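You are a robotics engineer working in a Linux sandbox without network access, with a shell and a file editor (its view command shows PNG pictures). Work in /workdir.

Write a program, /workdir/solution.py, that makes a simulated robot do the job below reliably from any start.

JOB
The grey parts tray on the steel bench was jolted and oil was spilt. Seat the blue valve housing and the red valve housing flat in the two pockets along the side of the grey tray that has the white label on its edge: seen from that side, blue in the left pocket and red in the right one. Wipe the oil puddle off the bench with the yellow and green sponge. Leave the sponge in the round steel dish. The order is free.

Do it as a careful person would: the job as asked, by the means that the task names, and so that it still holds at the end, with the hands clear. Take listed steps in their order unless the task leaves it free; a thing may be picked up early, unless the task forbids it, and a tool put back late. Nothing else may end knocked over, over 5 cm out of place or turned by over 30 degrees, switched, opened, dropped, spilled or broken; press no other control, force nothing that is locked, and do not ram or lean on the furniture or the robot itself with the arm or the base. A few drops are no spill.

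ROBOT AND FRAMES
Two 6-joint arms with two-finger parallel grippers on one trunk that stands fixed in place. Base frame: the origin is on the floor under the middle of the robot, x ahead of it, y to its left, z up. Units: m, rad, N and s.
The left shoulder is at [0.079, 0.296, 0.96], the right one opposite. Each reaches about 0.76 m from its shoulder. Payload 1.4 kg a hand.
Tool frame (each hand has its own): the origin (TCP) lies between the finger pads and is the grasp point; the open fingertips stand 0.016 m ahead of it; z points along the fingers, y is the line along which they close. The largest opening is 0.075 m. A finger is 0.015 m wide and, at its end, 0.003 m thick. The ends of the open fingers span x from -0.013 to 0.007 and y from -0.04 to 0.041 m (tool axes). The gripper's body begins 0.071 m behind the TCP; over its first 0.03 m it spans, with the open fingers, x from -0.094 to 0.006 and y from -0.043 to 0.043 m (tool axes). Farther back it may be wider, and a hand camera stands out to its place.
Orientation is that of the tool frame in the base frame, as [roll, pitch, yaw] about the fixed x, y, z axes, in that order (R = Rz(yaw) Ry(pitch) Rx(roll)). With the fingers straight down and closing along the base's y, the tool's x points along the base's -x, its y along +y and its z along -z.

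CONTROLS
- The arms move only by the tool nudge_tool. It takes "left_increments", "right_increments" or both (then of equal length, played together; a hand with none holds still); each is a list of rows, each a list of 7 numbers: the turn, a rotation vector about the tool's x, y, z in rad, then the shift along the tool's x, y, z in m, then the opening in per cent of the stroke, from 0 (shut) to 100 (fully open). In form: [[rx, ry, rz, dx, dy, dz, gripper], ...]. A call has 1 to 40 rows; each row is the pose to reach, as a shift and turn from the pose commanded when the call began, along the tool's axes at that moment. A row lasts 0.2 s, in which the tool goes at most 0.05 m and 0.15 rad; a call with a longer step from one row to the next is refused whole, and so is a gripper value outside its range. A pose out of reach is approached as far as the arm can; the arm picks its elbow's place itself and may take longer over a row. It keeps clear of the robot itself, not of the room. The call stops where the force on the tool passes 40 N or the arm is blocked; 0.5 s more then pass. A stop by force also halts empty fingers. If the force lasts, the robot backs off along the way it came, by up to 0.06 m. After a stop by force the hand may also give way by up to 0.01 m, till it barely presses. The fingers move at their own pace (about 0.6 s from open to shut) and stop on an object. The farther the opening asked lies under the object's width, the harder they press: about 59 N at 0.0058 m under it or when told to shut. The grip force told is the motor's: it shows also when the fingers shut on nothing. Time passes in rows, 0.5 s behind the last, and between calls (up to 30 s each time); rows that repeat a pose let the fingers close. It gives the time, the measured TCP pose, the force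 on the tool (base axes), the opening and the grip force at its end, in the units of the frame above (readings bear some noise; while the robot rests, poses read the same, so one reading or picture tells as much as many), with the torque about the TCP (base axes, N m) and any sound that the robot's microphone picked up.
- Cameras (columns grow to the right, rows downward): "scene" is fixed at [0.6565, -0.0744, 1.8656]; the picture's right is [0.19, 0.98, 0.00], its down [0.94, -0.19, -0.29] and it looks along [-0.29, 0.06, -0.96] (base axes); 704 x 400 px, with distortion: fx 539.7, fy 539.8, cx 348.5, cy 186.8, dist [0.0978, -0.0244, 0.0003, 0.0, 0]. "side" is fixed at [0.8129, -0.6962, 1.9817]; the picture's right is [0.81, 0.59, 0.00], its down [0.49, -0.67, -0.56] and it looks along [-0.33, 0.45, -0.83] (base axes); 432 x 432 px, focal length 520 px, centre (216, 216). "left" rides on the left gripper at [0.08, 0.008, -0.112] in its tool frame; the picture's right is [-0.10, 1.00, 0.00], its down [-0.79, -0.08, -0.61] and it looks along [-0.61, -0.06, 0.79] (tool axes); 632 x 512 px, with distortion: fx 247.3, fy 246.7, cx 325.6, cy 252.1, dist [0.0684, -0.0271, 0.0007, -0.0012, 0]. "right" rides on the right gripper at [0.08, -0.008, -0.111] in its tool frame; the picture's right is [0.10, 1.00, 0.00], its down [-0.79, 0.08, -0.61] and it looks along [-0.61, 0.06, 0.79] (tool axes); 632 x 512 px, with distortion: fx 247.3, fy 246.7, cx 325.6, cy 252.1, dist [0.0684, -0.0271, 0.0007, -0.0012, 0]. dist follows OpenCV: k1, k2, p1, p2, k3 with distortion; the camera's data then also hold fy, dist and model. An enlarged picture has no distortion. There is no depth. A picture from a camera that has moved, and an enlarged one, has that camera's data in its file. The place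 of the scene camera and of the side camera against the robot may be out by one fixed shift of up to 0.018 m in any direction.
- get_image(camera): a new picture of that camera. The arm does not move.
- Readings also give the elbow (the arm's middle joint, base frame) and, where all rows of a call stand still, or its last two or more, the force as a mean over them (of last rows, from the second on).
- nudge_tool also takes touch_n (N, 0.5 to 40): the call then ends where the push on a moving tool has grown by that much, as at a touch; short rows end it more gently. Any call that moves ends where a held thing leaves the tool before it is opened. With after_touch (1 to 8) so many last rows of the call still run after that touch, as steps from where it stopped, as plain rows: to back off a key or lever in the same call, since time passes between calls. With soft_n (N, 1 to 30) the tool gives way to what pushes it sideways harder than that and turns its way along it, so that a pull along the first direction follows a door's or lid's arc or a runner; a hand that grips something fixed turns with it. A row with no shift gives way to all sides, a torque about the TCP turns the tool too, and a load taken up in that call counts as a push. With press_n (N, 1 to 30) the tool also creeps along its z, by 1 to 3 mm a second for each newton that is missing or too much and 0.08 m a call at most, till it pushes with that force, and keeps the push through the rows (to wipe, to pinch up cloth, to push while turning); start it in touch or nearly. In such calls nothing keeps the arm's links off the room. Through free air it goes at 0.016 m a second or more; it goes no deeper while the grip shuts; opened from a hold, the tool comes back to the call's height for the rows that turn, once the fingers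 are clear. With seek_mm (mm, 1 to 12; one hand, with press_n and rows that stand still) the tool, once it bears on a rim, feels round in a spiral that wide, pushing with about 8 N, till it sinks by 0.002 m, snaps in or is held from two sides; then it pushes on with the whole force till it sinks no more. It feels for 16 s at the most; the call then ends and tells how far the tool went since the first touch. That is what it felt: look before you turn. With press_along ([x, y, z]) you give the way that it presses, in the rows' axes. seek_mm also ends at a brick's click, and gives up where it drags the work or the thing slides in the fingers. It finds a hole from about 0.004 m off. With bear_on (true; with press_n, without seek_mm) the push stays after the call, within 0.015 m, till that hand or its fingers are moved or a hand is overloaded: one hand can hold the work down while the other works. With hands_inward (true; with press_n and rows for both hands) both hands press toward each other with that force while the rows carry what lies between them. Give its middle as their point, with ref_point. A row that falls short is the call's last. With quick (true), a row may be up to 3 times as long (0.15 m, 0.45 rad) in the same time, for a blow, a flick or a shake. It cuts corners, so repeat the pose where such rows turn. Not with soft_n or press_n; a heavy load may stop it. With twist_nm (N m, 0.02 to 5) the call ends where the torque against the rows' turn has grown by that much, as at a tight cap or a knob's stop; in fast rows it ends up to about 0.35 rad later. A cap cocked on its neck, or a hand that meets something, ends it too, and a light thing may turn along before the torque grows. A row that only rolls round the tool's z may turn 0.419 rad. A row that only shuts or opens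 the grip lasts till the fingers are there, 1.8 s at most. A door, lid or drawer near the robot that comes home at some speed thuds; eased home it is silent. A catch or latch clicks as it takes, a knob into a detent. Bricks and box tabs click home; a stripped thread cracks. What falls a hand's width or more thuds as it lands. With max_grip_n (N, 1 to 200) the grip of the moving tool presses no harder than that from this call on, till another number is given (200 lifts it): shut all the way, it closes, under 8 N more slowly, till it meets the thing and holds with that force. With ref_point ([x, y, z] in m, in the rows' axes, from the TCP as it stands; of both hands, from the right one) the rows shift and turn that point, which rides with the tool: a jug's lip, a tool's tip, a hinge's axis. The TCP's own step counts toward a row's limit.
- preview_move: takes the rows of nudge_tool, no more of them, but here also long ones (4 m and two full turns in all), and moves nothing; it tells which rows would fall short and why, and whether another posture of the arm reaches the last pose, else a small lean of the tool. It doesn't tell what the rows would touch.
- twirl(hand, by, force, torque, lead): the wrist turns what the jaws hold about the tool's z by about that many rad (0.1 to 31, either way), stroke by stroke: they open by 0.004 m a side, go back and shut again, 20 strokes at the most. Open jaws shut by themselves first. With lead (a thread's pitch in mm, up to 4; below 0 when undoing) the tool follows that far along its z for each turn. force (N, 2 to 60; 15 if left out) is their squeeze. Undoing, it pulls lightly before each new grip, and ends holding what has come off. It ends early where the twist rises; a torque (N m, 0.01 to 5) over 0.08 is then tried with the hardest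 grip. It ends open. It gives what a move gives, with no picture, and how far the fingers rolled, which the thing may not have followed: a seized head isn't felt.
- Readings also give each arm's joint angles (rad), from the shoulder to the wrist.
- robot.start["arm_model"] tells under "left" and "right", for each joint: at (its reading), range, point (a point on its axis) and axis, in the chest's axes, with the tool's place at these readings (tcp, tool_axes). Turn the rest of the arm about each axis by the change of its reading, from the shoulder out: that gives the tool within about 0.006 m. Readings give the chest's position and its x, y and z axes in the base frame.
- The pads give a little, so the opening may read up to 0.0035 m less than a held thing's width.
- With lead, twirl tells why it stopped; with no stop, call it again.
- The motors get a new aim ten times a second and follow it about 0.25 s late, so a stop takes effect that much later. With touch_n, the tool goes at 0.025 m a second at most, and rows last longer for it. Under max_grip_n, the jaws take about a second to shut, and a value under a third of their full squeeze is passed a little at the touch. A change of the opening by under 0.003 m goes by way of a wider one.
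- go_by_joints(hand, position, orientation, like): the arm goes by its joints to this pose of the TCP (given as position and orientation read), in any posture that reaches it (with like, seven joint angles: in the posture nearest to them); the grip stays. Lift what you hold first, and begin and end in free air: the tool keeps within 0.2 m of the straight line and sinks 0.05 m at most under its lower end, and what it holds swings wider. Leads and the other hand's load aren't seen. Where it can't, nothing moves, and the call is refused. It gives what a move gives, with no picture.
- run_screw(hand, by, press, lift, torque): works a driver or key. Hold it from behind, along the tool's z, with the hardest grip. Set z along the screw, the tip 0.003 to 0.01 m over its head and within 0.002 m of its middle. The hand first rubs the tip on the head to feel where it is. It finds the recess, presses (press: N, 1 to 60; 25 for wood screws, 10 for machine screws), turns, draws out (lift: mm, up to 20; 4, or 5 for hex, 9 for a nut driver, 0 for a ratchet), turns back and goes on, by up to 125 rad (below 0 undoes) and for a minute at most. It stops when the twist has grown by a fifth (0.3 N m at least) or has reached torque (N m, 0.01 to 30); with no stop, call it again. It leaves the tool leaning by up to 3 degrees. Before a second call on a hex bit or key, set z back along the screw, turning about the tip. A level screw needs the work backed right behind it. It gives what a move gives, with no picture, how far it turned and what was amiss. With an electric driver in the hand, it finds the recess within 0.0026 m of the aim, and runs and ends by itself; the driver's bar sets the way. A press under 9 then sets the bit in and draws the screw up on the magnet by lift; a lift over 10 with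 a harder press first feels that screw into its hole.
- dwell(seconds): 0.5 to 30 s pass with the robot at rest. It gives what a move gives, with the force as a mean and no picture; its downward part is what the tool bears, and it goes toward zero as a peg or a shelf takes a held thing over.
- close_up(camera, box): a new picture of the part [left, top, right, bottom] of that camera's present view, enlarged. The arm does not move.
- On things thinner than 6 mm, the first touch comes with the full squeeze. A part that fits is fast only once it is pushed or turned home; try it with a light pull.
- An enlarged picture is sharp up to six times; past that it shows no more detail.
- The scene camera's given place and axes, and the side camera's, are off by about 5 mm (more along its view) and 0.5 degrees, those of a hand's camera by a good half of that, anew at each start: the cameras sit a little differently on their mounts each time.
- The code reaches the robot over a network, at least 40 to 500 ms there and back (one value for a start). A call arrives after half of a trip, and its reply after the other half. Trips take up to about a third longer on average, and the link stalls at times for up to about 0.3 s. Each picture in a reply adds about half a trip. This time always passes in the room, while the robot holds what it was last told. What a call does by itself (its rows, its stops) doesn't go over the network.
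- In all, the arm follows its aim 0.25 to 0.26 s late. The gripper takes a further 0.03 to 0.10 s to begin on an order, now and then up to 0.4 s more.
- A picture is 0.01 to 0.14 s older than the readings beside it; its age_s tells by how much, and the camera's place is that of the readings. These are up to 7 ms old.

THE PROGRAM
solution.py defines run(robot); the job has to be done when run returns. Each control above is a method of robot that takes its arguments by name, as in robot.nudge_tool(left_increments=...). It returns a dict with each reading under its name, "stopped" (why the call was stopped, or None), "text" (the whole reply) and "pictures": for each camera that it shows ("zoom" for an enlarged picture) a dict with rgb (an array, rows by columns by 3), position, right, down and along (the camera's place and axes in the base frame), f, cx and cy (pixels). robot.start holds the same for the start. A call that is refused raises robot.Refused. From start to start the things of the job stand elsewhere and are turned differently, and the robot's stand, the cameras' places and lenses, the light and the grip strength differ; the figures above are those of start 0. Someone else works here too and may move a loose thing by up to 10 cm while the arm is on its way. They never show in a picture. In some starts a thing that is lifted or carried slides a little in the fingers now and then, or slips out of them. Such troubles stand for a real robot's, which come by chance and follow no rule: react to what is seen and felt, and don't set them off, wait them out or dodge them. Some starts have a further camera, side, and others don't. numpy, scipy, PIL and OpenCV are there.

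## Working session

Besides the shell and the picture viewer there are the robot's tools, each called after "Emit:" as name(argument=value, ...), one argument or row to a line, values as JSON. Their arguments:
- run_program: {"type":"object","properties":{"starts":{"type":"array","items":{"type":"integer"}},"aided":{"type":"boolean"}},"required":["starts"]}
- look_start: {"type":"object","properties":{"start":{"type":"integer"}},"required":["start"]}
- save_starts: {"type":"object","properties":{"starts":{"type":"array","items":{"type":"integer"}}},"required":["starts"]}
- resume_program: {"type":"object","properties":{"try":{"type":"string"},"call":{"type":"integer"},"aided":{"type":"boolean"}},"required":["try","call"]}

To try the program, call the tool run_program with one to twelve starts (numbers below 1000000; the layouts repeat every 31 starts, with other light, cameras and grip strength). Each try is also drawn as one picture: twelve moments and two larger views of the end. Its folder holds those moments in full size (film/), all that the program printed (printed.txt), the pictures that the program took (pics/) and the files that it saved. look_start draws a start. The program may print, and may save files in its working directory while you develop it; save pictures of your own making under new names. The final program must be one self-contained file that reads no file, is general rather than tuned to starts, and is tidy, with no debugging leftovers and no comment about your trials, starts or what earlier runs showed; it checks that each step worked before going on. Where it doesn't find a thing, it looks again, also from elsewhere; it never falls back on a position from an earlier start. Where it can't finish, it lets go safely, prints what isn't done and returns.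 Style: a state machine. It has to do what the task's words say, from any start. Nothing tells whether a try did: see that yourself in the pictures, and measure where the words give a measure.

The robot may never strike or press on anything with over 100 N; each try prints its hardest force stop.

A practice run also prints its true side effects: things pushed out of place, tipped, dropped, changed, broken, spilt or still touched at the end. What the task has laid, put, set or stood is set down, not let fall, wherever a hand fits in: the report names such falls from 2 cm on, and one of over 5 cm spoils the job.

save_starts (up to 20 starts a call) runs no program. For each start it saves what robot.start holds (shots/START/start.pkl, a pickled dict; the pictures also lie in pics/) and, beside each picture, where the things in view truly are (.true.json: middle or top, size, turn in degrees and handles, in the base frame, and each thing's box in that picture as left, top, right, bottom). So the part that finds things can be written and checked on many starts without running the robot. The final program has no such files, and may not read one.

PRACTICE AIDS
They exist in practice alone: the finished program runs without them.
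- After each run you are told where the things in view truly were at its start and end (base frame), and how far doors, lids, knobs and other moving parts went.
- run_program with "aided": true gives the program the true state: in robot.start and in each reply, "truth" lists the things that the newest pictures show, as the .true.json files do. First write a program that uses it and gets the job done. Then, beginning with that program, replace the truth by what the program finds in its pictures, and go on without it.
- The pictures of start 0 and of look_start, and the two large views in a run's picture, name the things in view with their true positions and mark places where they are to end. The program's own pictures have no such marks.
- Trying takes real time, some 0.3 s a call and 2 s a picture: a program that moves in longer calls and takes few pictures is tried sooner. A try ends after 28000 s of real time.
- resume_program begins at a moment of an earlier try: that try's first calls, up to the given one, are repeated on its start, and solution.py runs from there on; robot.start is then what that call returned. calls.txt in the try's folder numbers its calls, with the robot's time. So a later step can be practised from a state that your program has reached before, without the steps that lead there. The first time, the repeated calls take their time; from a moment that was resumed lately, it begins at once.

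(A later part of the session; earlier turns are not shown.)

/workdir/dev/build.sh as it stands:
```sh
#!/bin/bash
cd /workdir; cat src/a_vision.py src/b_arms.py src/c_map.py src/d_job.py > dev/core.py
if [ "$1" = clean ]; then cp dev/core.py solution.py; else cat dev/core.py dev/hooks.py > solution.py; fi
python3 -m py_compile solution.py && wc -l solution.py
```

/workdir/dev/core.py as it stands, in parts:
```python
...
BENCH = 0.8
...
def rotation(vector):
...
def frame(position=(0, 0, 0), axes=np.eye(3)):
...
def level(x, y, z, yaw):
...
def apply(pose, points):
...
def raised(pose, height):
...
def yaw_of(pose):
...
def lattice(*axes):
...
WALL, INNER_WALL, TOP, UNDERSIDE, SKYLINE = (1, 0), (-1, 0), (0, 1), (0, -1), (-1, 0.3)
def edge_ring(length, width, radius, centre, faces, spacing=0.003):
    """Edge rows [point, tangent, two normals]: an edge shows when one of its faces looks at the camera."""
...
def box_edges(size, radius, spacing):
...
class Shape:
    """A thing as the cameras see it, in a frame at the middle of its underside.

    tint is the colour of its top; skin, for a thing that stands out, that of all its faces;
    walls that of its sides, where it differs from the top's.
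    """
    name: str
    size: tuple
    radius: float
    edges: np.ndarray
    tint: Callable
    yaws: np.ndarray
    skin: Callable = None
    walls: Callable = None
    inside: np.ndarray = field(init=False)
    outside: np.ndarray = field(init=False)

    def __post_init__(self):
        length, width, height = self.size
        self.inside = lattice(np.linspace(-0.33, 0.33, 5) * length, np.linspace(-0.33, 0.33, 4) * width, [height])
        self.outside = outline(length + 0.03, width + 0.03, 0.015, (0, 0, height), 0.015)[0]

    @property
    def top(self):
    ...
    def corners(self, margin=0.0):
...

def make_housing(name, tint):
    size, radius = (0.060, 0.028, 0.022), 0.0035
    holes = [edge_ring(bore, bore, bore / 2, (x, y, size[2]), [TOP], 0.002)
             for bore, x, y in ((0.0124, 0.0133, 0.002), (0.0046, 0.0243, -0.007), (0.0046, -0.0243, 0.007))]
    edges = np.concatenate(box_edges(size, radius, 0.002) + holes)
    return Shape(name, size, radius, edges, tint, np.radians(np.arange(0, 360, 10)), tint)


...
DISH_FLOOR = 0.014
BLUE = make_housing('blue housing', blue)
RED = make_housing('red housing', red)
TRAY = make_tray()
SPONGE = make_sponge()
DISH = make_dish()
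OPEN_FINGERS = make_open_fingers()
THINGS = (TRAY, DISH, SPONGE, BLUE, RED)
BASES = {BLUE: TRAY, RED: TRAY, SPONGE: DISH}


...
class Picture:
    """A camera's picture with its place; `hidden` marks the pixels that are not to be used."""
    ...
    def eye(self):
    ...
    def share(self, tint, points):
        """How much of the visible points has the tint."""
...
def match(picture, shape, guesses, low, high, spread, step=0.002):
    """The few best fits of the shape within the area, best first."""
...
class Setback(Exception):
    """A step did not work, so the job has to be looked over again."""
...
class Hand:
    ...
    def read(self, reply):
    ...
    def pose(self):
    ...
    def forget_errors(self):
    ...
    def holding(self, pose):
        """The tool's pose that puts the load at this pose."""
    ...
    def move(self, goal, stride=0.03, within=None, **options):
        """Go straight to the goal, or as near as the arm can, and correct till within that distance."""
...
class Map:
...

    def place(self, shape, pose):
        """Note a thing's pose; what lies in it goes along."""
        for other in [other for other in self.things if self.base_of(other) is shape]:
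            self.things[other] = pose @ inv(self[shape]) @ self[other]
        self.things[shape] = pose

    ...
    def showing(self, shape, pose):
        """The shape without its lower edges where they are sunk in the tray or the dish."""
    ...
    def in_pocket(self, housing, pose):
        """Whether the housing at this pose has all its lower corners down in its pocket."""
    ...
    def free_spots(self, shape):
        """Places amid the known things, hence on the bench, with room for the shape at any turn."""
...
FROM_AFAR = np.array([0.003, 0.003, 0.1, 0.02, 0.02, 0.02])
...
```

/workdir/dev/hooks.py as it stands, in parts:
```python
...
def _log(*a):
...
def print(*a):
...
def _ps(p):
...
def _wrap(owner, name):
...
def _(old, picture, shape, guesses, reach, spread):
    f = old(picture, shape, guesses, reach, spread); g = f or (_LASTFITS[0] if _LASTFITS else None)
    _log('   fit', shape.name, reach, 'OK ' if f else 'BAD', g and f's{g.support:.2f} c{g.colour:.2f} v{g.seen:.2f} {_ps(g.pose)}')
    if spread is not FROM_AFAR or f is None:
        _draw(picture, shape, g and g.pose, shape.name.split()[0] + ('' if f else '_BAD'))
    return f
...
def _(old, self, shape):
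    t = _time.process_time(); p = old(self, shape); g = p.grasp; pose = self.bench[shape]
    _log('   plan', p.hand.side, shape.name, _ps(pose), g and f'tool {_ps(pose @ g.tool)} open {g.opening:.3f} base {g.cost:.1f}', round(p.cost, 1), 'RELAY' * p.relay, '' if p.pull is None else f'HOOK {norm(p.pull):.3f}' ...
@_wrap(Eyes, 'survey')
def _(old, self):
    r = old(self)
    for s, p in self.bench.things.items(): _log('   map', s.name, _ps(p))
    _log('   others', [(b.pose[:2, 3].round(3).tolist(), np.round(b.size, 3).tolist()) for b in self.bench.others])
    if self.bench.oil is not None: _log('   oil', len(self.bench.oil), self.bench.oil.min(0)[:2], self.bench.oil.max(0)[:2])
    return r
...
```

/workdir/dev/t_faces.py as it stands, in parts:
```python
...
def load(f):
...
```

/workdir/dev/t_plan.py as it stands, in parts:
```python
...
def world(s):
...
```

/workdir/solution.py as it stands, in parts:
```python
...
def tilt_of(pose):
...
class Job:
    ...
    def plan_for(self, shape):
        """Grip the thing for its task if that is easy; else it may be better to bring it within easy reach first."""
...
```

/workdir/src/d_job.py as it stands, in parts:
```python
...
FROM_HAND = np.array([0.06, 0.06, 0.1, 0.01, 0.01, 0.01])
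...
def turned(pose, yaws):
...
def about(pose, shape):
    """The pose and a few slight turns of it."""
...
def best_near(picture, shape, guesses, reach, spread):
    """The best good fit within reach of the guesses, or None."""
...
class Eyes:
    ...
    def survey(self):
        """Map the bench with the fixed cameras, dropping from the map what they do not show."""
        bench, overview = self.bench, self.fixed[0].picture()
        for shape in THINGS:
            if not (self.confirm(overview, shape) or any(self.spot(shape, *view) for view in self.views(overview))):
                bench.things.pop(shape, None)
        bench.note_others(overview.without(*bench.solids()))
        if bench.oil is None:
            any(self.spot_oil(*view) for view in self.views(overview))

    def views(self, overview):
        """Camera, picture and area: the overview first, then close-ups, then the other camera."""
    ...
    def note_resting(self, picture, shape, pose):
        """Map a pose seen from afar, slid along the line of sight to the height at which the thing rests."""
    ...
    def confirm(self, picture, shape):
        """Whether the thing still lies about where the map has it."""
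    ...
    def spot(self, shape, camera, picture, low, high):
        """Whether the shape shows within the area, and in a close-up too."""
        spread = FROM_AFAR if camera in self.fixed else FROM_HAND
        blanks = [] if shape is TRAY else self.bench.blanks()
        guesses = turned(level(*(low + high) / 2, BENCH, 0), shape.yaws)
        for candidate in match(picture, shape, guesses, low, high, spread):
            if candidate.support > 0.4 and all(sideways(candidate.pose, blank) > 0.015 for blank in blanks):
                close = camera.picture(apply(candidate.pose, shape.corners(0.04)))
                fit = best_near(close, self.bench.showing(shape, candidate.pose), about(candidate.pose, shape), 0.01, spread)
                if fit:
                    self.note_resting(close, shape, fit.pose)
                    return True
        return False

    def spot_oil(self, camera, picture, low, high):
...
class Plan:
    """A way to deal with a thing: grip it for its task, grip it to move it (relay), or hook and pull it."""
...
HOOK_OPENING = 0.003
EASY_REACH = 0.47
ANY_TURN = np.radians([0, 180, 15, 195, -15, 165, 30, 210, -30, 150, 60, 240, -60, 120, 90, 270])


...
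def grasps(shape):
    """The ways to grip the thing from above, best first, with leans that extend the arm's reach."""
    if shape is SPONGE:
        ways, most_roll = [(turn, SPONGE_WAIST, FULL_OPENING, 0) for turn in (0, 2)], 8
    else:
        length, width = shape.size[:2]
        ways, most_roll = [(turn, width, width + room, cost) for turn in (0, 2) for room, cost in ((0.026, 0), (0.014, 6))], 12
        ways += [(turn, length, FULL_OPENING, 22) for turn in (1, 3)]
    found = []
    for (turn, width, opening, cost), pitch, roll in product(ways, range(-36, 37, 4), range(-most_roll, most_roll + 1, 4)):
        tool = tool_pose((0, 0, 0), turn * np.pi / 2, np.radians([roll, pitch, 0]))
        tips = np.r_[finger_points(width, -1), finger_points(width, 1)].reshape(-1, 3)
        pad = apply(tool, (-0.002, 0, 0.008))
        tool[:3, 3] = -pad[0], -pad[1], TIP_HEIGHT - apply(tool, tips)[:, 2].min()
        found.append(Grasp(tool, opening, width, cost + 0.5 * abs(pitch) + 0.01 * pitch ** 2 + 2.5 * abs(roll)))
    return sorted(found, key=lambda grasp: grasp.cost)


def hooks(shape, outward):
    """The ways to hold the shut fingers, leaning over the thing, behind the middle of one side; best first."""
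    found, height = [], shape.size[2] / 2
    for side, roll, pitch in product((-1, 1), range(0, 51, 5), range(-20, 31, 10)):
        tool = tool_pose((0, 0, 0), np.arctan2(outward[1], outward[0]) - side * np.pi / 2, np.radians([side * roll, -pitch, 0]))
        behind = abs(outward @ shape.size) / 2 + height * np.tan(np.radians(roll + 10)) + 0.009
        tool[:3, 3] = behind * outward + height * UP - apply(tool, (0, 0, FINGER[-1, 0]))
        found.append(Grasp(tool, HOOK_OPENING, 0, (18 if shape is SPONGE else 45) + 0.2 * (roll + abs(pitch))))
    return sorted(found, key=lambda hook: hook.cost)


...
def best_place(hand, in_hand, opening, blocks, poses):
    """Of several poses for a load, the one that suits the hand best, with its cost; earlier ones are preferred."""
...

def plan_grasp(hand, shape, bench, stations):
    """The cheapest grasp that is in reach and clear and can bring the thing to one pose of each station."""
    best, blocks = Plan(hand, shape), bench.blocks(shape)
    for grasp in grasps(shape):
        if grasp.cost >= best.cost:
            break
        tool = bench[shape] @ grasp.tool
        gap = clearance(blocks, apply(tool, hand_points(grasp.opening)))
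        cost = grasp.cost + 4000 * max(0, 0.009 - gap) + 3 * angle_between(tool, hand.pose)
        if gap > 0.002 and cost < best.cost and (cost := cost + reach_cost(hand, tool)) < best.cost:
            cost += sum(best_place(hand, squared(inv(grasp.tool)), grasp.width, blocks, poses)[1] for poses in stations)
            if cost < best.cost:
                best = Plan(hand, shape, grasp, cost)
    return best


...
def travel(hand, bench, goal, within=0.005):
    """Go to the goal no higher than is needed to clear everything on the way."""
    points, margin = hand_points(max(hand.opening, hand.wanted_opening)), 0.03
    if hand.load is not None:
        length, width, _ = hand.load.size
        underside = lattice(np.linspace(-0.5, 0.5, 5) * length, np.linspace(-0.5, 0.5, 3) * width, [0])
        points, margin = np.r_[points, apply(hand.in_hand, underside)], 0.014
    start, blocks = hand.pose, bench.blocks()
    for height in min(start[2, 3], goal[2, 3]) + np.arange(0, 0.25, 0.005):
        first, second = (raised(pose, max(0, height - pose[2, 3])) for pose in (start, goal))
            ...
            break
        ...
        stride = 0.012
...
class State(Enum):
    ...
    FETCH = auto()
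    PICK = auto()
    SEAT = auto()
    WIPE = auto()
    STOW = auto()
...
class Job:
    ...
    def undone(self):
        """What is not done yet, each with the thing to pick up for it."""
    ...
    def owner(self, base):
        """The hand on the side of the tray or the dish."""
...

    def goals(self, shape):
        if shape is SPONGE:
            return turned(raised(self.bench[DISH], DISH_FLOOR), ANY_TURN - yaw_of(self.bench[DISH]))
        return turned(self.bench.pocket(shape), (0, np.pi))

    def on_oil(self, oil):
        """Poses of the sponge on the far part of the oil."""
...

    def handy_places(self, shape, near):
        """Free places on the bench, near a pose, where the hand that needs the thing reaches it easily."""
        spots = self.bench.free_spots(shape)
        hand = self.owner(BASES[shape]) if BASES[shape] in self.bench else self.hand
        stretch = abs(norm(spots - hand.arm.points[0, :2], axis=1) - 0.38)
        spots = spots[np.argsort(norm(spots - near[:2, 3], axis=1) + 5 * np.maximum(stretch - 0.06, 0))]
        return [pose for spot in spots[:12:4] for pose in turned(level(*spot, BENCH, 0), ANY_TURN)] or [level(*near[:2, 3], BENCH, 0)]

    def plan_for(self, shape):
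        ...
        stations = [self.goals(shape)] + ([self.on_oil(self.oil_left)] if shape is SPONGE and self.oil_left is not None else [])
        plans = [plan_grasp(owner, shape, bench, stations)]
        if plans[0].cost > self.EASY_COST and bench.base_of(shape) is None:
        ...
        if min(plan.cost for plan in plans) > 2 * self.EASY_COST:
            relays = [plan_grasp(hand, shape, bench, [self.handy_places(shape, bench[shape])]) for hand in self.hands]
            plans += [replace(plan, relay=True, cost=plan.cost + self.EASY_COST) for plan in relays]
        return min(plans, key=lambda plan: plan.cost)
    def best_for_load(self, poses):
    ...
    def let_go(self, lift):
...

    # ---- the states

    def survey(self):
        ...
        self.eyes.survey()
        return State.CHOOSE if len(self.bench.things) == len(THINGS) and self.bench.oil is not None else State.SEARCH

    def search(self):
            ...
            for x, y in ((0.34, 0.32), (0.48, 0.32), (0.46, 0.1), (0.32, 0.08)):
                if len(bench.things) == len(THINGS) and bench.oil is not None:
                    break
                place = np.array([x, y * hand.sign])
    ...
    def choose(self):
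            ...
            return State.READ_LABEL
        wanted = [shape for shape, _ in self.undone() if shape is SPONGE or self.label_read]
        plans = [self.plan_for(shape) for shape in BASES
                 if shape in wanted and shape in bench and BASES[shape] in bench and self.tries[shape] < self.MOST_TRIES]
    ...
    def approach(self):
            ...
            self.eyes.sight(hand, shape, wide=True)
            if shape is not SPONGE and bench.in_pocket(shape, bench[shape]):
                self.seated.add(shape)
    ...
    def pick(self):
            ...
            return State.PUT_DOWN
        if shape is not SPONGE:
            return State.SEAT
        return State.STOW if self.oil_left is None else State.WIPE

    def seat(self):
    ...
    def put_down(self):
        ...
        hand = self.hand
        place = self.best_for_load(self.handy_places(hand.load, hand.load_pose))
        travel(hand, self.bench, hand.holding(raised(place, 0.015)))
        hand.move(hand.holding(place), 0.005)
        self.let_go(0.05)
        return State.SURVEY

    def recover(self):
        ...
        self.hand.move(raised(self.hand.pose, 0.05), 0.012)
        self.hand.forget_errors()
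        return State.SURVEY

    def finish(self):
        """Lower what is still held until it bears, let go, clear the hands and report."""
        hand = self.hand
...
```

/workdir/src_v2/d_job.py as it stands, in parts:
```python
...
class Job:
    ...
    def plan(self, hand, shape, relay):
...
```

View /workdir/view/faces.png

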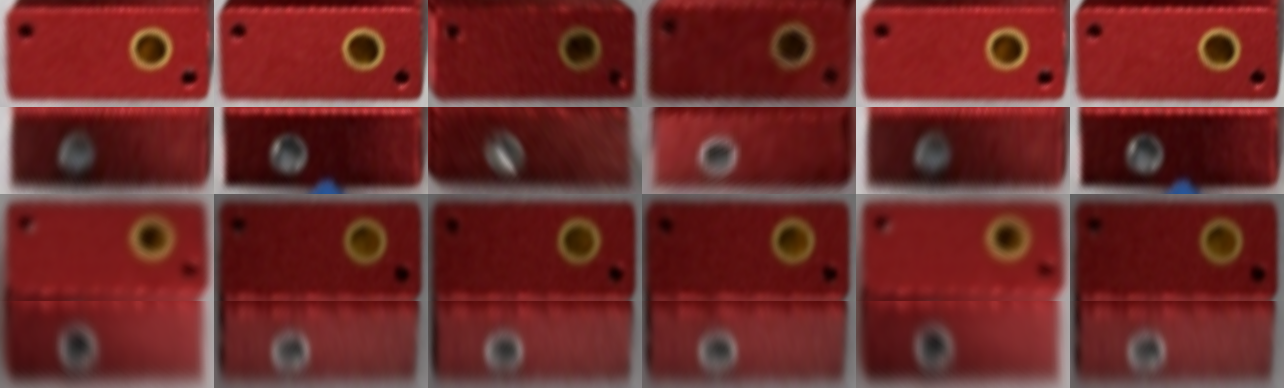

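```bash
cd /workdir; cp -r src src_v4; python3 - <<'E'
import re
def sub(path, old, new):
    s=open(path).read(); assert s.count(old)==1, (path, old, s.count(old)); open(path,'w').write(s.replace(old,new))
A='src/a_vision.py'; C='src/c_map.py'; D='src/d_job.py'
sub(A,'''    walls that of its sides, where it differs from the top's.
''','''    walls that of its sides, where it differs from the top's. rolls counts the quarter turns
    about its length by which it is tipped over.
''')
sub(A,'''    walls: Callable = None
''','''    walls: Callable = None
    rolls: int = 0
''')
sub(A,'''def make_housing(name, tint):
    size, radius = (0.060, 0.028, 0.022), 0.0035
    holes = [edge_ring(bore, bore, bore / 2, (x, y, size[2]), [TOP], 0.002)
             for bore, x, y in ((0.0124, 0.0133, 0.002), (0.0046, 0.0243, -0.007), (0.0046, -0.0243, 0.007))]
    edges = np.concatenate(box_edges(size, radius, 0.002) + holes)
    return Shape(name, size, radius, edges, tint, np.radians(np.arange(0, 360, 10)), tint)
''','''def make_housing(name, tint, rolls):
    """The holes in the face that is up, each as diameter, x and y, tell how the housing lies."""
    holes = ([(0.0124, 0.0133, 0.002), (0.0046, 0.0243, -0.007), (0.0046, -0.0243, 0.007)],
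             [(0.011, -0.009, 0.002)] * 2,
             [(0.0046, 0.0243, 0.007), (0.0046, -0.0243, -0.007)] * 2,
             [(0.011, -0.009, -0.002)] * 2)[rolls]
    size, radius = ((0.060, 0.022, 0.028), 0.001) if rolls % 2 else ((0.060, 0.028, 0.022), 0.0035)
    rings = [edge_ring(bore, bore, bore / 2, (x, y, size[2]), [TOP], 0.002) for bore, x, y in holes]
    edges = np.concatenate(box_edges(size, radius, 0.002) + rings)
    return Shape(name, size, radius, edges, tint, np.radians(np.arange(0, 360, 10)), tint, rolls=rolls)
''')
sub(A,'''BLUE = make_housing('blue housing', blue)
RED = make_housing('red housing', red)
''','''BLUE, *TIPPED_BLUE = (make_housing('blue housing', blue, rolls) for rolls in range(4))
RED, *TIPPED_RED = (make_housing('red housing', red, rolls) for rolls in range(4))
''')
sub(A,'''THINGS = (TRAY, DISH, SPONGE, BLUE, RED)
BASES = {BLUE: TRAY, RED: TRAY, SPONGE: DISH}
''','''POSTURES = {TRAY: [TRAY], DISH: [DISH], SPONGE: [SPONGE], BLUE: [BLUE, *TIPPED_BLUE], RED: [RED, *TIPPED_RED]}
BASES = dict.fromkeys(POSTURES[BLUE] + POSTURES[RED], TRAY) | {SPONGE: DISH}
''')
sub(C,'''    def place(self, shape, pose):''','''    def missing(self):
        return [shape for shape, postures in POSTURES.items() if self.things.keys().isdisjoint(postures)]

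    def complete(self):
        return not self.missing() and self.oil is not None

    def forget(self, *shapes):
        for shape in shapes:
            self.things.pop(shape, None)

    def place(self, shape, pose):''')
sub(D,'''        for shape in THINGS:
            if not (self.confirm(overview, shape) or any(self.spot(shape, *view) for view in self.views(overview))):
                bench.things.pop(shape, None)
''','''        for shape, postures in POSTURES.items():
            if not any(self.confirm(overview, posture) for posture in postures):
                bench.forget(*postures)
                any(self.spot(shape, *view) for view in self.views(overview))
''')
sub(D,'''                fit = best_near(close, self.bench.showing(shape, candidate.pose), about(candidate.pose, shape), 0.01, spread)
                if fit:
                    self.note_resting(close, shape, fit.pose)
                    return True
        return False
''','''                if self.identify(close, shape, candidate.pose, spread):
                    return True
        return False

    def identify(self, picture, shape, pose, spread):
        """Whether the shape shows at about this pose; it counts as tipped over only if that fits clearly better."""
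        guesses = [guess for end in turned(pose, (0, np.pi) if shape in (BLUE, RED) else [0]) for guess in about(end, shape)]
        fits = {posture: fit for posture in POSTURES[shape]
                if (fit := best_near(picture, self.bench.showing(posture, pose), guesses, 0.01, spread))}
        if fits:
            best = max(fits, key=lambda posture: fits[posture].support - 0.05 * bool(posture.rolls))
            self.note_resting(picture, best, fits[best].pose)
        return bool(fits)
''')
sub(D,'''def hooks(shape, outward):''','''def rolled_back(shape):
    """A tipped housing, in its own frame, rolled on one edge so far back that it settles on its next face."""
    roll = frame(axes=rotation((ROLL if shape.rolls == 3 else -ROLL, 0, 0)))
    return raised(roll, -apply(roll, shape.corners())[:, 2].min())


@lru_cache
def working_grasps(shape):
    """The grasps that serve the thing's task: for a tipped housing, those that still point down after the roll."""
    if not shape.rolls:
        return grasps(shape)
    found = [grasp for grasp in grasps(shape) if (rolled_back(shape) @ grasp.tool)[2, 2] < -0.79]
    return [replace(grasp, cost=grasp.cost - found[0].cost) for grasp in found]


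def hooks(shape, outward):''')
sub(D,'''EASY_REACH = 0.47
''','''EASY_REACH = 0.47
ROLL = np.radians(68)
''')
sub(D,'''def plan_grasp(hand, shape, bench, stations):
    """The cheapest grasp that is in reach and clear and can bring the thing to one pose of each station."""
    best, blocks = Plan(hand, shape), bench.blocks(shape)
    for grasp in grasps(shape):
''','''def plan_grasp(hand, shape, bench, ways, stations):
    """The cheapest of the ways that is in reach and clear and can bring the thing to one pose of each station."""
    best, blocks = Plan(hand, shape), bench.blocks(shape)
    for grasp in ways:
''')
sub(D,'''        length, width, _ = hand.load.size
        underside = lattice(np.linspace(-0.5, 0.5, 5) * length, np.linspace(-0.5, 0.5, 3) * width, [0])
        points, margin = np.r_[points, apply(hand.in_hand, underside)], 0.014
''','''        load = lattice(np.linspace(-0.5, 0.5, 5), np.linspace(-0.5, 0.5, 3), (0, 1)) * hand.load.size
        points, margin = np.r_[points, apply(hand.in_hand, load)], 0.014
''')
sub(D,'''    PICK = auto()
''','''    PICK = auto()
    ROLL_OVER = auto()
''')
sub(D,'''    def handy_places(self, shape, near):
        """Free places on the bench, near a pose, where the hand that needs the thing reaches it easily."""
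        spots = self.bench.free_spots(shape)
        hand = self.owner(BASES[shape]) if BASES[shape] in self.bench else self.hand
        stretch = abs(norm(spots - hand.arm.points[0, :2], axis=1) - 0.38)
        spots = spots[np.argsort(norm(spots - near[:2, 3], axis=1) + 5 * np.maximum(stretch - 0.06, 0))]
        return [pose for spot in spots[:12:4] for pose in turned(level(*spot, BENCH, 0), ANY_TURN)] or [level(*near[:2, 3], BENCH, 0)]
''','''    def free_places(self, shape, near):
        """Free places on the bench, near a pose, where the hand that needs the thing reaches it easily."""
        spots = self.bench.free_spots(shape)
        stretch = abs(norm(spots - self.owner(BASES[shape]).arm.points[0, :2], axis=1) - 0.38)
        spots = spots[np.argsort(norm(spots - near[:2, 3], axis=1) + 5 * np.maximum(stretch - 0.06, 0))]
        return [pose for spot in spots[:12:4] for pose in turned(level(*spot, BENCH, 0), ANY_TURN)] or [level(*near[:2, 3], BENCH, 0)]

    def handy_places(self, shape, near):
        """The free places at which the thing is easy to grip for its task."""
        hand, blocks, places = self.owner(BASES[shape]), self.bench.blocks(shape), self.free_places(shape, near)
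        return [place for place in places
                if any(best_place(hand, inv(grasp.tool), grasp.opening, blocks, [place])[1] < 2 for grasp in working_grasps(shape)[:4])] or places
''')
sub(D,'''    def goals(self, shape):
        if shape is SPONGE:
''','''    def goals(self, shape):
        if shape.rolls:
            near = self.bench[shape] if shape in self.bench else self.hand.pose
            return [place @ rolled_back(shape) for place in self.free_places(shape, near)]
        if shape is SPONGE:
''')
sub(D,'''        plans = [plan_grasp(owner, shape, bench, stations)]''','''        plans = [plan_grasp(owner, shape, bench, working_grasps(shape), stations)]''')
sub(D,'''            relays = [plan_grasp(hand, shape, bench, [self.handy_places(shape, bench[shape])]) for hand in self.hands]
''','''            places = self.handy_places(shape, bench[shape])
            relays = [plan_grasp(hand, shape, bench, grasps(shape), [places]) for hand in self.hands]
''')
sub(D,'''        return State.CHOOSE if len(self.bench.things) == len(THINGS) and self.bench.oil is not None else State.SEARCH''','''        return State.CHOOSE if self.bench.complete() else State.SEARCH''')
sub(D,'''                if len(bench.things) == len(THINGS) and bench.oil is not None:
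''','''                if bench.complete():
''')
sub(D,'''                for shape in THINGS:
                    if shape not in bench:
                        self.eyes.spot(shape, *view)
''','''                for shape in bench.missing():
                    self.eyes.spot(shape, *view)
''')
sub(D,'''        wanted = [shape for shape, _ in self.undone() if shape is SPONGE or self.label_read]
''','''        wanted = [posture for shape, _ in self.undone() if shape is SPONGE or self.label_read for posture in POSTURES.get(shape, ())]
''')
sub(D,'''            if shape is not SPONGE and bench.in_pocket(shape, bench[shape]):''','''            if shape in (BLUE, RED) and bench.in_pocket(shape, bench[shape]):''')
sub(D,'''        if shape is not SPONGE:
            return State.SEAT
        return State.STOW if self.oil_left is None else State.WIPE
''','''        if shape is SPONGE:
            return State.STOW if self.oil_left is None else State.WIPE
        return State.ROLL_OVER if shape.rolls else State.SEAT

    def roll_over(self):
        """Turn a tipped housing, held by its ends, and set it down on its next face."""
        hand, shape = self.hand, self.plan.shape
        place, cost = best_place(hand, hand.in_hand, hand.opening, self.bench.blocks(), self.goals(shape))
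        if cost > 3 * self.EASY_COST:
            raise Setback(f'there is no room to roll the {shape.name} over')
        self.set_down(place)
        return State.SURVEY
''')
sub(D,'''    # ---- the states
''','''    def set_down(self, place):
        """Set the load on the bench; the next survey has to show how it lies."""
        hand, shape = self.hand, self.hand.load
        travel(hand, self.bench, hand.holding(raised(place, 0.015)))
        hand.move(hand.holding(place), 0.005)
        self.let_go(0.05)
        self.bench.forget(shape)

    # ---- the states
''')
sub(D,'''        place = self.best_for_load(self.handy_places(hand.load, hand.load_pose))
        travel(hand, self.bench, hand.holding(raised(place, 0.015)))
        hand.move(hand.holding(place), 0.005)
        self.let_go(0.05)
        return State.SURVEY
''','''        self.set_down(self.best_for_load(self.handy_places(hand.load, hand.load_pose)))
        return State.SURVEY
''')
sub(D,'''        self.hand.forget_errors()
        return State.SURVEY
''','''        self.hand.forget_errors()
        if self.plan is not None:
            self.bench.forget(self.plan.shape)
        return State.SURVEY
''')
E
dev/build.sh; grep -n "THINGS" src/*.py dev/*.py | grep -v core.py; python3 --version; cat dev/t_plan3.py | head -40; cat runs/018_start98/pics/143_zoom.json | head -c 600
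```

```text
1781 solution.py
dev/t_err.py:6:SH={s.name:s for s in THINGS}
Python 3.13.15
from t_plan import *
P=pickle.load(open('puddles.pkl','rb')); P[17]=P[16]+(0.03,0,0)
for s in range(int(sys.argv[1]),31,2):
    j=world(s); o=[]; j.bench.oil=j.oil_left=P[s]; t=time.time()
    for sh in(BLUE,RED,SPONGE):
        p=j.plan_for(sh); g=p.grasp
        o.append(f'{sh.name[:1]} '+('NONE' if g is None else f'c{p.cost:3.0f} L{180-np.degrees(tilt_of(g.tool)):2.0f} R{np.degrees(np.arcsin(g.tool[2,1])):3.0f} o{g.opening*1000:.0f}'+' RELAY'*p.relay+p.hand.side[0]+('' if p.pull is None else f' HOOK{norm(p.pull)*1000:.0f}')))
        if sh is not SPONGE: j.bench.things[sh]=j.bench.pocket(sh)
    print(s,' | '.join(o),round(time.time()-t,1),flush=True)
{"position": [0.437, 0.0685, 1.8654], "right": [-0.845, 0.5348, 0.0], "down": [0.5302, 0.8378, -0.1302], "along": [-0.0696, -0.11, -0.9915], "f": 2282.3, "cx": 321.8, "cy": -390.7, "age_s": 0.067}
```

```bash
cd /workdir/dev; cat > t_ident.py <<'E'
import sys, glob, json, os
from core import *
import core
from multiprocessing import Pool
def pic(f):
    d=json.load(open(f[:-4]+'.json')); d['rgb']=cv2.imread(f)[...,::-1]; return d
def one(run):
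    fs=sorted(glob.glob(run+'/pics/*.png')); scene=json.load(open(run+'/pics/000_scene.json'))
    out=[]
    for f in fs:
        if 'zoom' not in f: continue
        d=pic(f)
        if norm(np.array(d['position'])-scene['position'])>0.01 or d['f']<1500: continue
        p=Picture(d); h,w=p.hidden.shape
        ray=p.pose[:3,:3]@np.r_[(np.array([w/2,h/2])-p.centre)/p.focal,1]; mid=p.eye+ray*(0.811-p.eye[2])/ray[2]
        for sh in (BLUE,RED):
            if p.share(sh.tint,mid+lattice((-.008,0,.008),(-.008,0,.008),[0]))<0.3: continue
            c=match(p,sh,turned(level(*mid[:2],BENCH,0),sh.yaws),mid[:2]-0.01,mid[:2]+0.01,FROM_AFAR)[0]
            g=[x for e in turned(c.pose,(0,np.pi)) for x in about(e,sh)]
            r=[best_near(p,q,g,0.01,FROM_AFAR) for q in POSTURES[sh]]
            s=[x.support if x else 0 for x in r]
            out.append((s[0]-max(s[1:]),f'{os.path.basename(run)} {os.path.basename(f)} {sh.name[:3]} '+' '.join(f'{x:.2f}' for x in s)))
        if len(out)>=4 and 'start98' not in run: break
    return out
if __name__=='__main__':
    cv2.setNumThreads(1)
    with Pool(os.cpu_count()) as P: R=sorted(x for r in P.map(one,sorted(glob.glob('/workdir/runs/0[01]*_start*'))) for x in r)
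    print(len(R)); [print(f'{a:.2f}',b) for a,b in R[:45]]; print(np.percentile([a for a,_ in R],[25,50,75]))
E
nproc; time OMP_NUM_THREADS=1 python3 t_ident.py
```

```text
2
118
0.00 011_start18 008_zoom.png blu 0.00 0.00 0.00 0.00
0.00 011_start18 009_zoom.png blu 0.00 0.00 0.00 0.00
0.00 011_start18 010_zoom.png blu 0.00 0.00 0.00 0.00
0.00 013_start18 008_zoom.png blu 0.00 0.00 0.00 0.00
0.00 013_start18 009_zoom.png blu 0.00 0.00 0.00 0.00
0.00 013_start18 010_zoom.png blu 0.00 0.00 0.00 0.00
0.16 018_start101 009_zoom.png red 0.89 0.00 0.73 0.00
0.17 014_start73 008_zoom.png blu 0.93 0.00 0.76 0.00
0.17 013_start0 009_zoom.png red 0.80 0.00 0.63 0.00
0.17 011_start0 009_zoom.png red 0.80 0.00 0.63 0.00
0.17 013_start71 009_zoom.png red 0.91 0.00 0.74 0.00
0.17 013_start0 008_zoom.png blu 0.93 0.00 0.75 0.00
0.17 011_start0 064_zoom.png blu 0.93 0.00 0.76 0.00
0.17 011_start0 008_zoom.png blu 0.93 0.00 0.75 0.00
0.18 015_start72 008_zoom.png blu 0.94 0.00 0.76 0.00
0.18 016_start72 008_zoom.png blu 0.94 0.00 0.76 0.00
0.18 014_start72 008_zoom.png blu 0.94 0.00 0.76 0.00
0.18 015_start83 006_zoom.png blu 0.94 0.00 0.75 0.00
0.18 017_start83 006_zoom.png blu 0.94 0.00 0.75 0.00
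0.18 016_start83 006_zoom.png blu 0.94 0.00 0.75 0.00
0.18 013_start71 008_zoom.png blu 0.93 0.00 0.75 0.00
0.19 018_start93 006_zoom.png blu 0.91 0.00 0.72 0.00
0.19 015_start72 009_zoom.png red 0.96 0.00 0.77 0.00
0.19 013_start76 009_zoom.png red 0.92 0.00 0.74 0.00
0.19 016_start72 009_zoom.png red 0.96 0.00 0.77 0.00
0.19 014_start72 009_zoom.png red 0.96 0.00 0.77 0.00
0.19 013_start12 008_zoom.png blu 0.95 0.00 0.76 0.00
0.19 011_start12 008_zoom.png blu 0.95 0.00 0.76 0.00
0.19 012_start12 008_zoom.png blu 0.95 0.00 0.76 0.00
0.19 013_start71 067_zoom.png red 0.90 0.00 0.71 0.00
0.19 013_start76 008_zoom.png blu 0.89 0.00 0.70 0.00
0.19 011_start15 009_zoom.png red 0.84 0.00 0.65 0.00
0.19 012_start12 009_zoom.png red 0.89 0.00 0.69 0.00
0.19 011_start12 009_zoom.png red 0.89 0.00 0.69 0.00
0.19 013_start12 009_zoom.png red 0.89 0.00 0.69 0.00
0.19 018_start93 007_zoom.png red 0.82 0.00 0.62 0.00
0.19 011_start3 010_zoom.png red 0.93 0.00 0.73 0.00
0.19 017_start88 009_zoom.png red 0.85 0.00 0.65 0.00
0.19 014_start75 008_zoom.png blu 0.91 0.00 0.72 0.00
0.20 014_start63 008_zoom.png blu 0.94 0.00 0.74 0.00
0.20 010_start3 009_zoom.png red 0.93 0.00 0.73 0.00
0.20 008_start3 009_zoom.png red 0.93 0.00 0.73 0.00
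0.20 011_start15 008_zoom.png blu 0.91 0.00 0.71 0.00
0.20 017_start88 008_zoom.png blu 0.89 0.00 0.69 0.00
0.20 014_start63 009_zoom.png red 0.92 0.00 0.72 0.00
[0.18818915 0.21061416 0.22736701]
real	1m39.773s
user	1m48.616s
sys	0m1.735s
```

```bash
cd /workdir/dev; cat > t_id2.py <<'E'
from t_ident import *
for n in (143,144,145,148,159,165,177,182,187):
    p=Picture(pic(f'/workdir/runs/018_start98/pics/{n}_zoom.png')); sp=FROM_AFAR if n<170 else FROM_HAND
    mid=np.array([0.49,0.16]); sh=RED
    c=match(p,sh,turned(level(*mid[:2],BENCH,0),sh.yaws),mid[:2]-0.04,mid[:2]+0.04,sp)[0]
    g=[x for e in turned(c.pose,(0,np.pi)) for x in about(e,sh)]
    r=[best_near(p,q,g,0.01,sp) for q in POSTURES[sh]]
    print(n,round(c.support,2),[x and f'{x.support:.2f} c{x.colour:.2f} yaw{np.degrees(yaw_of(x.pose)):.0f} z{x.pose[2,3]:.3f}' for x in r])
E
python3 t_id2.py; ls -d /workdir/runs/0[01]*_start* | wc -l
```

```text
143 0.44 [None, '0.84 c0.90 yaw-25 z0.802', None, '0.73 c0.90 yaw-26 z0.803']
144 0.33 [None, '0.84 c0.90 yaw-25 z0.803', None, '0.73 c0.90 yaw-26 z0.804']
145 0.46 [None, '0.83 c0.90 yaw-25 z0.803', None, '0.72 c0.90 yaw-26 z0.803']
148 0.38 [None, '0.84 c0.90 yaw-25 z0.803', None, '0.73 c0.90 yaw-26 z0.804']
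159 0.45 [None, None, None, None]
165 0.44 [None, None, None, None]
177 0.43 [None, '0.68 c0.79 yaw-26 z0.792', None, '0.64 c0.78 yaw-25 z0.793']
182 0.41 [None, '0.70 c0.90 yaw-25 z0.796', None, '0.65 c0.90 yaw-25 z0.796']
187 0.64 ['0.64 c0.62 yaw152 z0.794', '0.84 c0.59 yaw-27 z0.799', '0.66 c0.62 yaw-27 z0.794', '0.73 c0.61 yaw-25 z0.799']
66
```

```bash
cd /workdir; cat > dev/tip.py <<'E'


# ======== dev: tip a housing over first
_SAB = []
def _fake():
    for h in (BLUE, RED):
        for k, q in enumerate(POSTURES[h]): q.rolls = k
    if _SAB: _SAB[0][0].rolls = _SAB[0][1]
    working_grasps.cache_clear()
@_wrap(Job, 'roll_over')
def _(old, self):
    r = old(self)
    if _SAB and self.plan.shape is _SAB[0][0]: _SAB.pop(0); _fake()
    return r
@_wrap(Job, 'read_label')
def _(old, self):
    _fake(); return old(self)
_run2 = run
def run(robot):
    B, R = POSTURES[BLUE], POSTURES[RED]
    k = int(abs(robot.start['right_position'][1]) * 1e4 + abs(robot.start['left_position'][0]) * 1e4) % 6
    _SAB[:] = [[(B[0], 2)], [(R[0], 3)], [(B[0], 3), (B[1], 3)], [(R[0], 2), (R[3], 1)], [(B[0], 3)], [(R[0], 2)]][k]
    print('sabotage', k); _run2(robot)
E
python3 - <<'E'
s=open('dev/hooks.py').read()
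s=s.replace("_log('   fit', shape.name, reach","_log('   fit', shape.name, shape.rolls or '', reach").replace("_log('   map', s.name, _ps(p))","_log('   map', s.name, s.rolls, _ps(p))").replace("_log('   plan', p.hand.side, shape.name,","_log('   plan', p.hand.side, shape.name, shape.rolls or '',")
open('dev/hooks.py','w').write(s)
E
dev/build.sh; cat dev/tip.py >> solution.py; cat > dev/t_roll.py <<'E'
from t_plan import *
for s in (5,12):
  for k in (1,2,3):
    j=world(s); j.bench.oil=None; pose=j.bench.things.pop(RED); sh=POSTURES[RED][k]
    for yaw in (0,1.5):
        j.bench.things[sh]=pose@level(0,0,0,yaw); t=time.time(); p=j.plan_for(sh); g=p.grasp
        print(s,k,yaw,len(working_grasps(sh)),'NONE' if g is None else f'c{p.cost:3.0f} L{180-np.degrees(tilt_of(g.tool)):2.0f} o{g.opening*1000:.0f}'+' RELAY'*p.relay+p.hand.side[0]+('' if p.pull is None else f' HOOK{norm(p.pull)*1000:.0f}'),round(time.time()-t,1), len(j.handy_places(sh,pose)))
E
cd dev; python3 t_roll.py
```

```text
1781 solution.py
5 1 0 28 c 14 L32 o75l 0.6 17
5 1 1.5 28 c  2 L32 o75l 0.1 14
5 2 0 28 c 14 L32 o75l 0.4 17
5 2 1.5 28 c  2 L32 o75l 0.1 14
5 3 0 28 c 51 L28 o48 RELAYl 15.3 17
5 3 1.5 28 c 60 L27 o3l HOOK77 18.7 14
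12 1 0 28 c 35 L34 o75l 0.3 21
12 1 1.5 28 c 43 L 4 o48 RELAYl 11.9 21
12 2 0 28 c 36 L34 o75l 0.6 21
12 2 1.5 28 c 42 L 6 o54 RELAYl 9.7 21
12 3 0 28 c 21 L32 o75l 0.4 21
12 3 1.5 28 c  8 L32 o75l 0.2 21
```

Emit:
run_program(
  starts=[98,105,107,108],
)

```text
start 98: the program ran to its end; ended at 530 s after 323 calls; force stops 0; side effects: none; picture: runs/019_start98/film.png
truly, at the start (base frame, m): valve housing middle [0.447, 0.097, 0.811], turned 36.0 degrees; grey tray first pocket top [0.474, 0.327, 0.808], turned -90.0 degrees; valve housing middle [0.58, 0.088, 0.811], turned -167.0 degrees; grey tray second pocket top [0.474, 0.233, 0.808], turned -90.0 degrees; sponge middle [0.466, -0.027, 0.816]; screw dish top [0.516, -0.407, 0.814], turned 167.0 degrees; part tray middle [0.51, 0.28, 0.808], turned -90.0 degrees; valve housing middle [0.546, 0.233, 0.819], turned -90.0 degrees; valve housing middle [0.546, 0.327, 0.819], turned -90.0 degrees; steel parts dish middle [0.516, -0.407, 0.821], turned 167.0 degrees; code reader middle [0.724, -0.199, 0.883], turned -160.0 degrees
truly, at the end (base frame, m): valve housing middle [0.477, 0.327, 0.819], turned -90.0 degrees; grey tray first pocket top [0.475, 0.327, 0.808], turned -90.0 degrees; valve housing middle [0.475, 0.233, 0.819], turned -90.0 degrees; grey tray second pocket top [0.475, 0.233, 0.808], turned -90.0 degrees; sponge middle [0.52, -0.408, 0.83]; screw dish top [0.516, -0.407, 0.814], turned 167.0 degrees; steel parts dish middle [0.516, -0.407, 0.821], turned 167.0 degrees; part tray middle [0.511, 0.28, 0.808], turned -90.0 degrees; valve housing middle [0.547, 0.327, 0.819], turned -90.0 degrees
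truly, parts that move: cell lamp switch turns from 0 (shut) to 90 (open) degrees: 90 at the start, 90 to 90 on the way, 90 at the end; start button slides from 0 (shut) to 4 (open) mm: -0 at the start, -0 to -0 on the way, -0 at the end; reset button slides from 0 (shut) to 4 (open) mm: -0 at the start, -0 to -0 on the way, -0 at the end; tools drawer slides from 0 (shut) to 400 (open) mm: 0 at the start, 0 to 0 on the way, 0 at the end; spares drawer slides from 0 (shut) to 400 (open) mm: 0 at the start, 0 to 0 on the way, 0 at the end; ultrasonic bath timer knob turns from 0 (shut) to 270 (open) degrees: 0 at the start, 0 to 0 on the way, 0 at the end; ultrasonic bath power button slides from 0 (shut) to 2 (open) mm: -0 at the start, -0 to -0 on the way, -0 at the end; test button slides from 0 (shut) to 4 (open) mm: -0 at the start, -0 to -0 on the way, -0 at the end
sabotage 1
SEAT: the blue housing is not in the fingers
PICK: the red housing is not in the fingers
PUT_DOWN: the red housing is not in the fingers
ROLL_OVER: the red housing is not in the fingers
PICK: the left camera does not show the red housing
APPROACH: the red housing is not where it was seen before
PICK: the left camera does not show the red housing
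PICK: the left hand was stopped: stopped in row 4 (left hand): the arm was blocked (hand on something outside); the commanded pose is now the measured one
The job is done.
calls 323 clock 530.2 cpu 133

start 105: the program ran to its end; ended at 463 s after 267 calls; force stops 0; side effects: none; picture: runs/019_start105/film.png
truly, at the start (base frame, m): valve housing middle [0.449, 0.1, 0.811], turned -9.0 degrees; grey tray first pocket top [0.474, 0.327, 0.808], turned -90.0 degrees; valve housing middle [0.536, 0.1, 0.811], turned -12.0 degrees; grey tray second pocket top [0.474, 0.233, 0.808], turned -90.0 degrees; sponge middle [0.618, -0.081, 0.816]; screw dish top [0.491, -0.351, 0.814], turned 166.0 degrees; steel parts dish middle [0.491, -0.351, 0.821], turned 166.0 degrees; valve housing middle [0.546, 0.327, 0.819], turned -90.0 degrees; part tray middle [0.51, 0.28, 0.808], turned -90.0 degrees; code reader middle [0.724, -0.199, 0.883], turned -160.0 degrees; valve housing middle [0.546, 0.233, 0.819], turned -90.0 degrees
truly, at the end (base frame, m): valve housing middle [0.474, 0.328, 0.819], turned -90.0 degrees; grey tray first pocket top [0.474, 0.327, 0.808], turned -90.0 degrees; valve housing middle [0.477, 0.233, 0.819], turned -90.0 degrees; grey tray second pocket top [0.474, 0.233, 0.808], turned -90.0 degrees; sponge middle [0.49, -0.352, 0.83]; screw dish top [0.491, -0.351, 0.814], turned 166.0 degrees; steel parts dish middle [0.491, -0.351, 0.821], turned 166.0 degrees; part tray middle [0.51, 0.28, 0.808], turned -90.0 degrees; valve housing middle [0.546, 0.327, 0.819], turned -90.0 degrees; valve housing middle [0.546, 0.233, 0.819], turned -90.0 degrees
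truly, parts that move: cell lamp switch turns from 0 (shut) to 90 (open) degrees: 90 at the start, 90 to 90 on the way, 90 at the end; start button slides from 0 (shut) to 4 (open) mm: -0 at the start, -0 to -0 on the way, -0 at the end; reset button slides from 0 (shut) to 4 (open) mm: -0 at the start, -0 to -0 on the way, -0 at the end; gauge plunger slides from 0 (shut) to 29 (open) mm: -0 at the start, -0 to -0 on the way, -0 at the end; test button slides from 0 (shut) to 4 (open) mm: -0 at the start, -0 to -0 on the way, -0 at the end; tools drawer slides from 0 (shut) to 400 (open) mm: 0 at the start, 0 to 0 on the way, 0 at the end; ultrasonic bath timer knob turns from 0 (shut) to 270 (open) degrees: 0 at the start, 0 to 0 on the way, 0 at the end
sabotage 2
The job is done.
calls 267 clock 462.6 cpu 117

start 107: the program ran to its end; ended at 373 s after 202 calls; force stops 0; side effects: none; picture: runs/019_start107/film.png
truly, at the start (base frame, m): valve housing middle [0.391, 0.143, 0.811], turned 138.0 degrees; grey tray first pocket top [0.474, 0.377, 0.808], turned -90.0 degrees; valve housing middle [0.534, 0.146, 0.811], turned 25.0 degrees; grey tray second pocket top [0.474, 0.283, 0.808], turned -90.0 degrees; sponge middle [0.591, -0.068, 0.816]; screw dish top [0.445, -0.288, 0.814], turned 63.0 degrees; part tray middle [0.51, 0.33, 0.808], turned -90.0 degrees; valve housing middle [0.546, 0.283, 0.819], turned -90.0 degrees; valve housing middle [0.546, 0.377, 0.819], turned -90.0 degrees; steel parts dish middle [0.445, -0.288, 0.821], turned 63.0 degrees; part tray middle [0.712, 0.15, 0.808], turned -92.0 degrees
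truly, at the end (base frame, m): valve housing middle [0.479, 0.377, 0.819], turned -89.0 degrees; grey tray first pocket top [0.481, 0.377, 0.808], turned -89.0 degrees; valve housing middle [0.484, 0.283, 0.819], turned -89.0 degrees; grey tray second pocket top [0.482, 0.283, 0.808], turned -89.0 degrees; sponge middle [0.444, -0.289, 0.83]; screw dish top [0.445, -0.288, 0.814], turned 63.0 degrees; steel parts dish middle [0.445, -0.288, 0.821], turned 63.0 degrees; part tray middle [0.517, 0.331, 0.808], turned -89.0 degrees; valve housing middle [0.552, 0.378, 0.819], turned -89.0 degrees; valve housing middle [0.553, 0.284, 0.819], turned -90.0 degrees
truly, parts that move: cell lamp switch turns from 0 (shut) to 90 (open) degrees: 90 at the start, 90 to 90 on the way, 90 at the end; start button slides from 0 (shut) to 4 (open) mm: -0 at the start, -0 to -0 on the way, -0 at the end; reset button slides from 0 (shut) to 4 (open) mm: -0 at the start, -0 to -0 on the way, -0 at the end; tools drawer slides from 0 (shut) to 400 (open) mm: 0 at the start, 0 to 0 on the way, 0 at the end; gauge plunger slides from 0 (shut) to 29 (open) mm: -0 at the start, -0 to -0 on the way, -0 at the end; test button slides from 0 (shut) to 4 (open) mm: -0 at the start, -0 to -0 on the way, -0 at the end; spares drawer slides from 0 (shut) to 400 (open) mm: 0 at the start, 0 to 0 on the way, 0 at the end
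sabotage 1
The job is done.
calls 202 clock 373.1 cpu 114

start 108: the program ran to its end; ended at 242 s after 157 calls; force stops 0; side effects: none; picture: runs/019_start108/film.png
truly, at the start (base frame, m): valve housing middle [0.356, 0.062, 0.811], turned 138.0 degrees; grey tray first pocket top [0.424, 0.277, 0.808], turned -90.0 degrees; valve housing middle [0.545, 0.029, 0.811], turned 57.0 degrees; grey tray second pocket top [0.424, 0.183, 0.808], turned -90.0 degrees; sponge middle [0.381, -0.05, 0.816]; screw dish top [0.413, -0.361, 0.814], turned -12.0 degrees; part tray middle [0.46, 0.23, 0.808], turned -90.0 degrees; valve housing middle [0.496, 0.183, 0.819], turned -90.0 degrees; valve housing middle [0.496, 0.277, 0.819], turned -90.0 degrees; steel parts dish middle [0.413, -0.361, 0.821], turned -12.0 degrees; part tray middle [0.662, 0.05, 0.808], turned -92.0 degrees; dust plug middle [0.698, 0.109, 0.835], turned -92.0 degrees
truly, at the end (base frame, m): valve housing middle [0.425, 0.278, 0.819], turned -89.0 degrees; grey tray first pocket top [0.424, 0.277, 0.808], turned -90.0 degrees; valve housing middle [0.426, 0.182, 0.819], turned -90.0 degrees; grey tray second pocket top [0.424, 0.183, 0.808], turned -90.0 degrees; sponge middle [0.414, -0.361, 0.83]; screw dish top [0.413, -0.361, 0.814], turned -12.0 degrees; steel parts dish middle [0.413, -0.361, 0.821], turned -12.0 degrees; valve housing middle [0.496, 0.277, 0.819], turned -90.0 degrees; part tray middle [0.46, 0.23, 0.808], turned -90.0 degrees; valve housing middle [0.499, 0.182, 0.819], turned -90.0 degrees; tools drawer middle [0.483, -0.449, 0.647], slid to 0.0 (shut 0.0, open 0.4)
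truly, parts that move: start button slides from 0 (shut) to 4 (open) mm: -0 at the start, -0 to -0 on the way, -0 at the end; cell lamp switch turns from 0 (shut) to 90 (open) degrees: 90 at the start, 90 to 90 on the way, 90 at the end; reset button slides from 0 (shut) to 4 (open) mm: -0 at the start, -0 to -0 on the way, -0 at the end; tools drawer slides from 0 (shut) to 400 (open) mm: 0 at the start, 0 to 0 on the way, 0 at the end; shuttle switch turns from 0 (shut) to 90 (open) degrees: 0 at the start, 0 to 0 on the way, 0 at the end; spares drawer slides from 0 (shut) to 400 (open) mm: 0 at the start, 0 to 0 on the way, 0 at the end
sabotage 5
The job is done.
calls 157 clock 241.7 cpu 38
```

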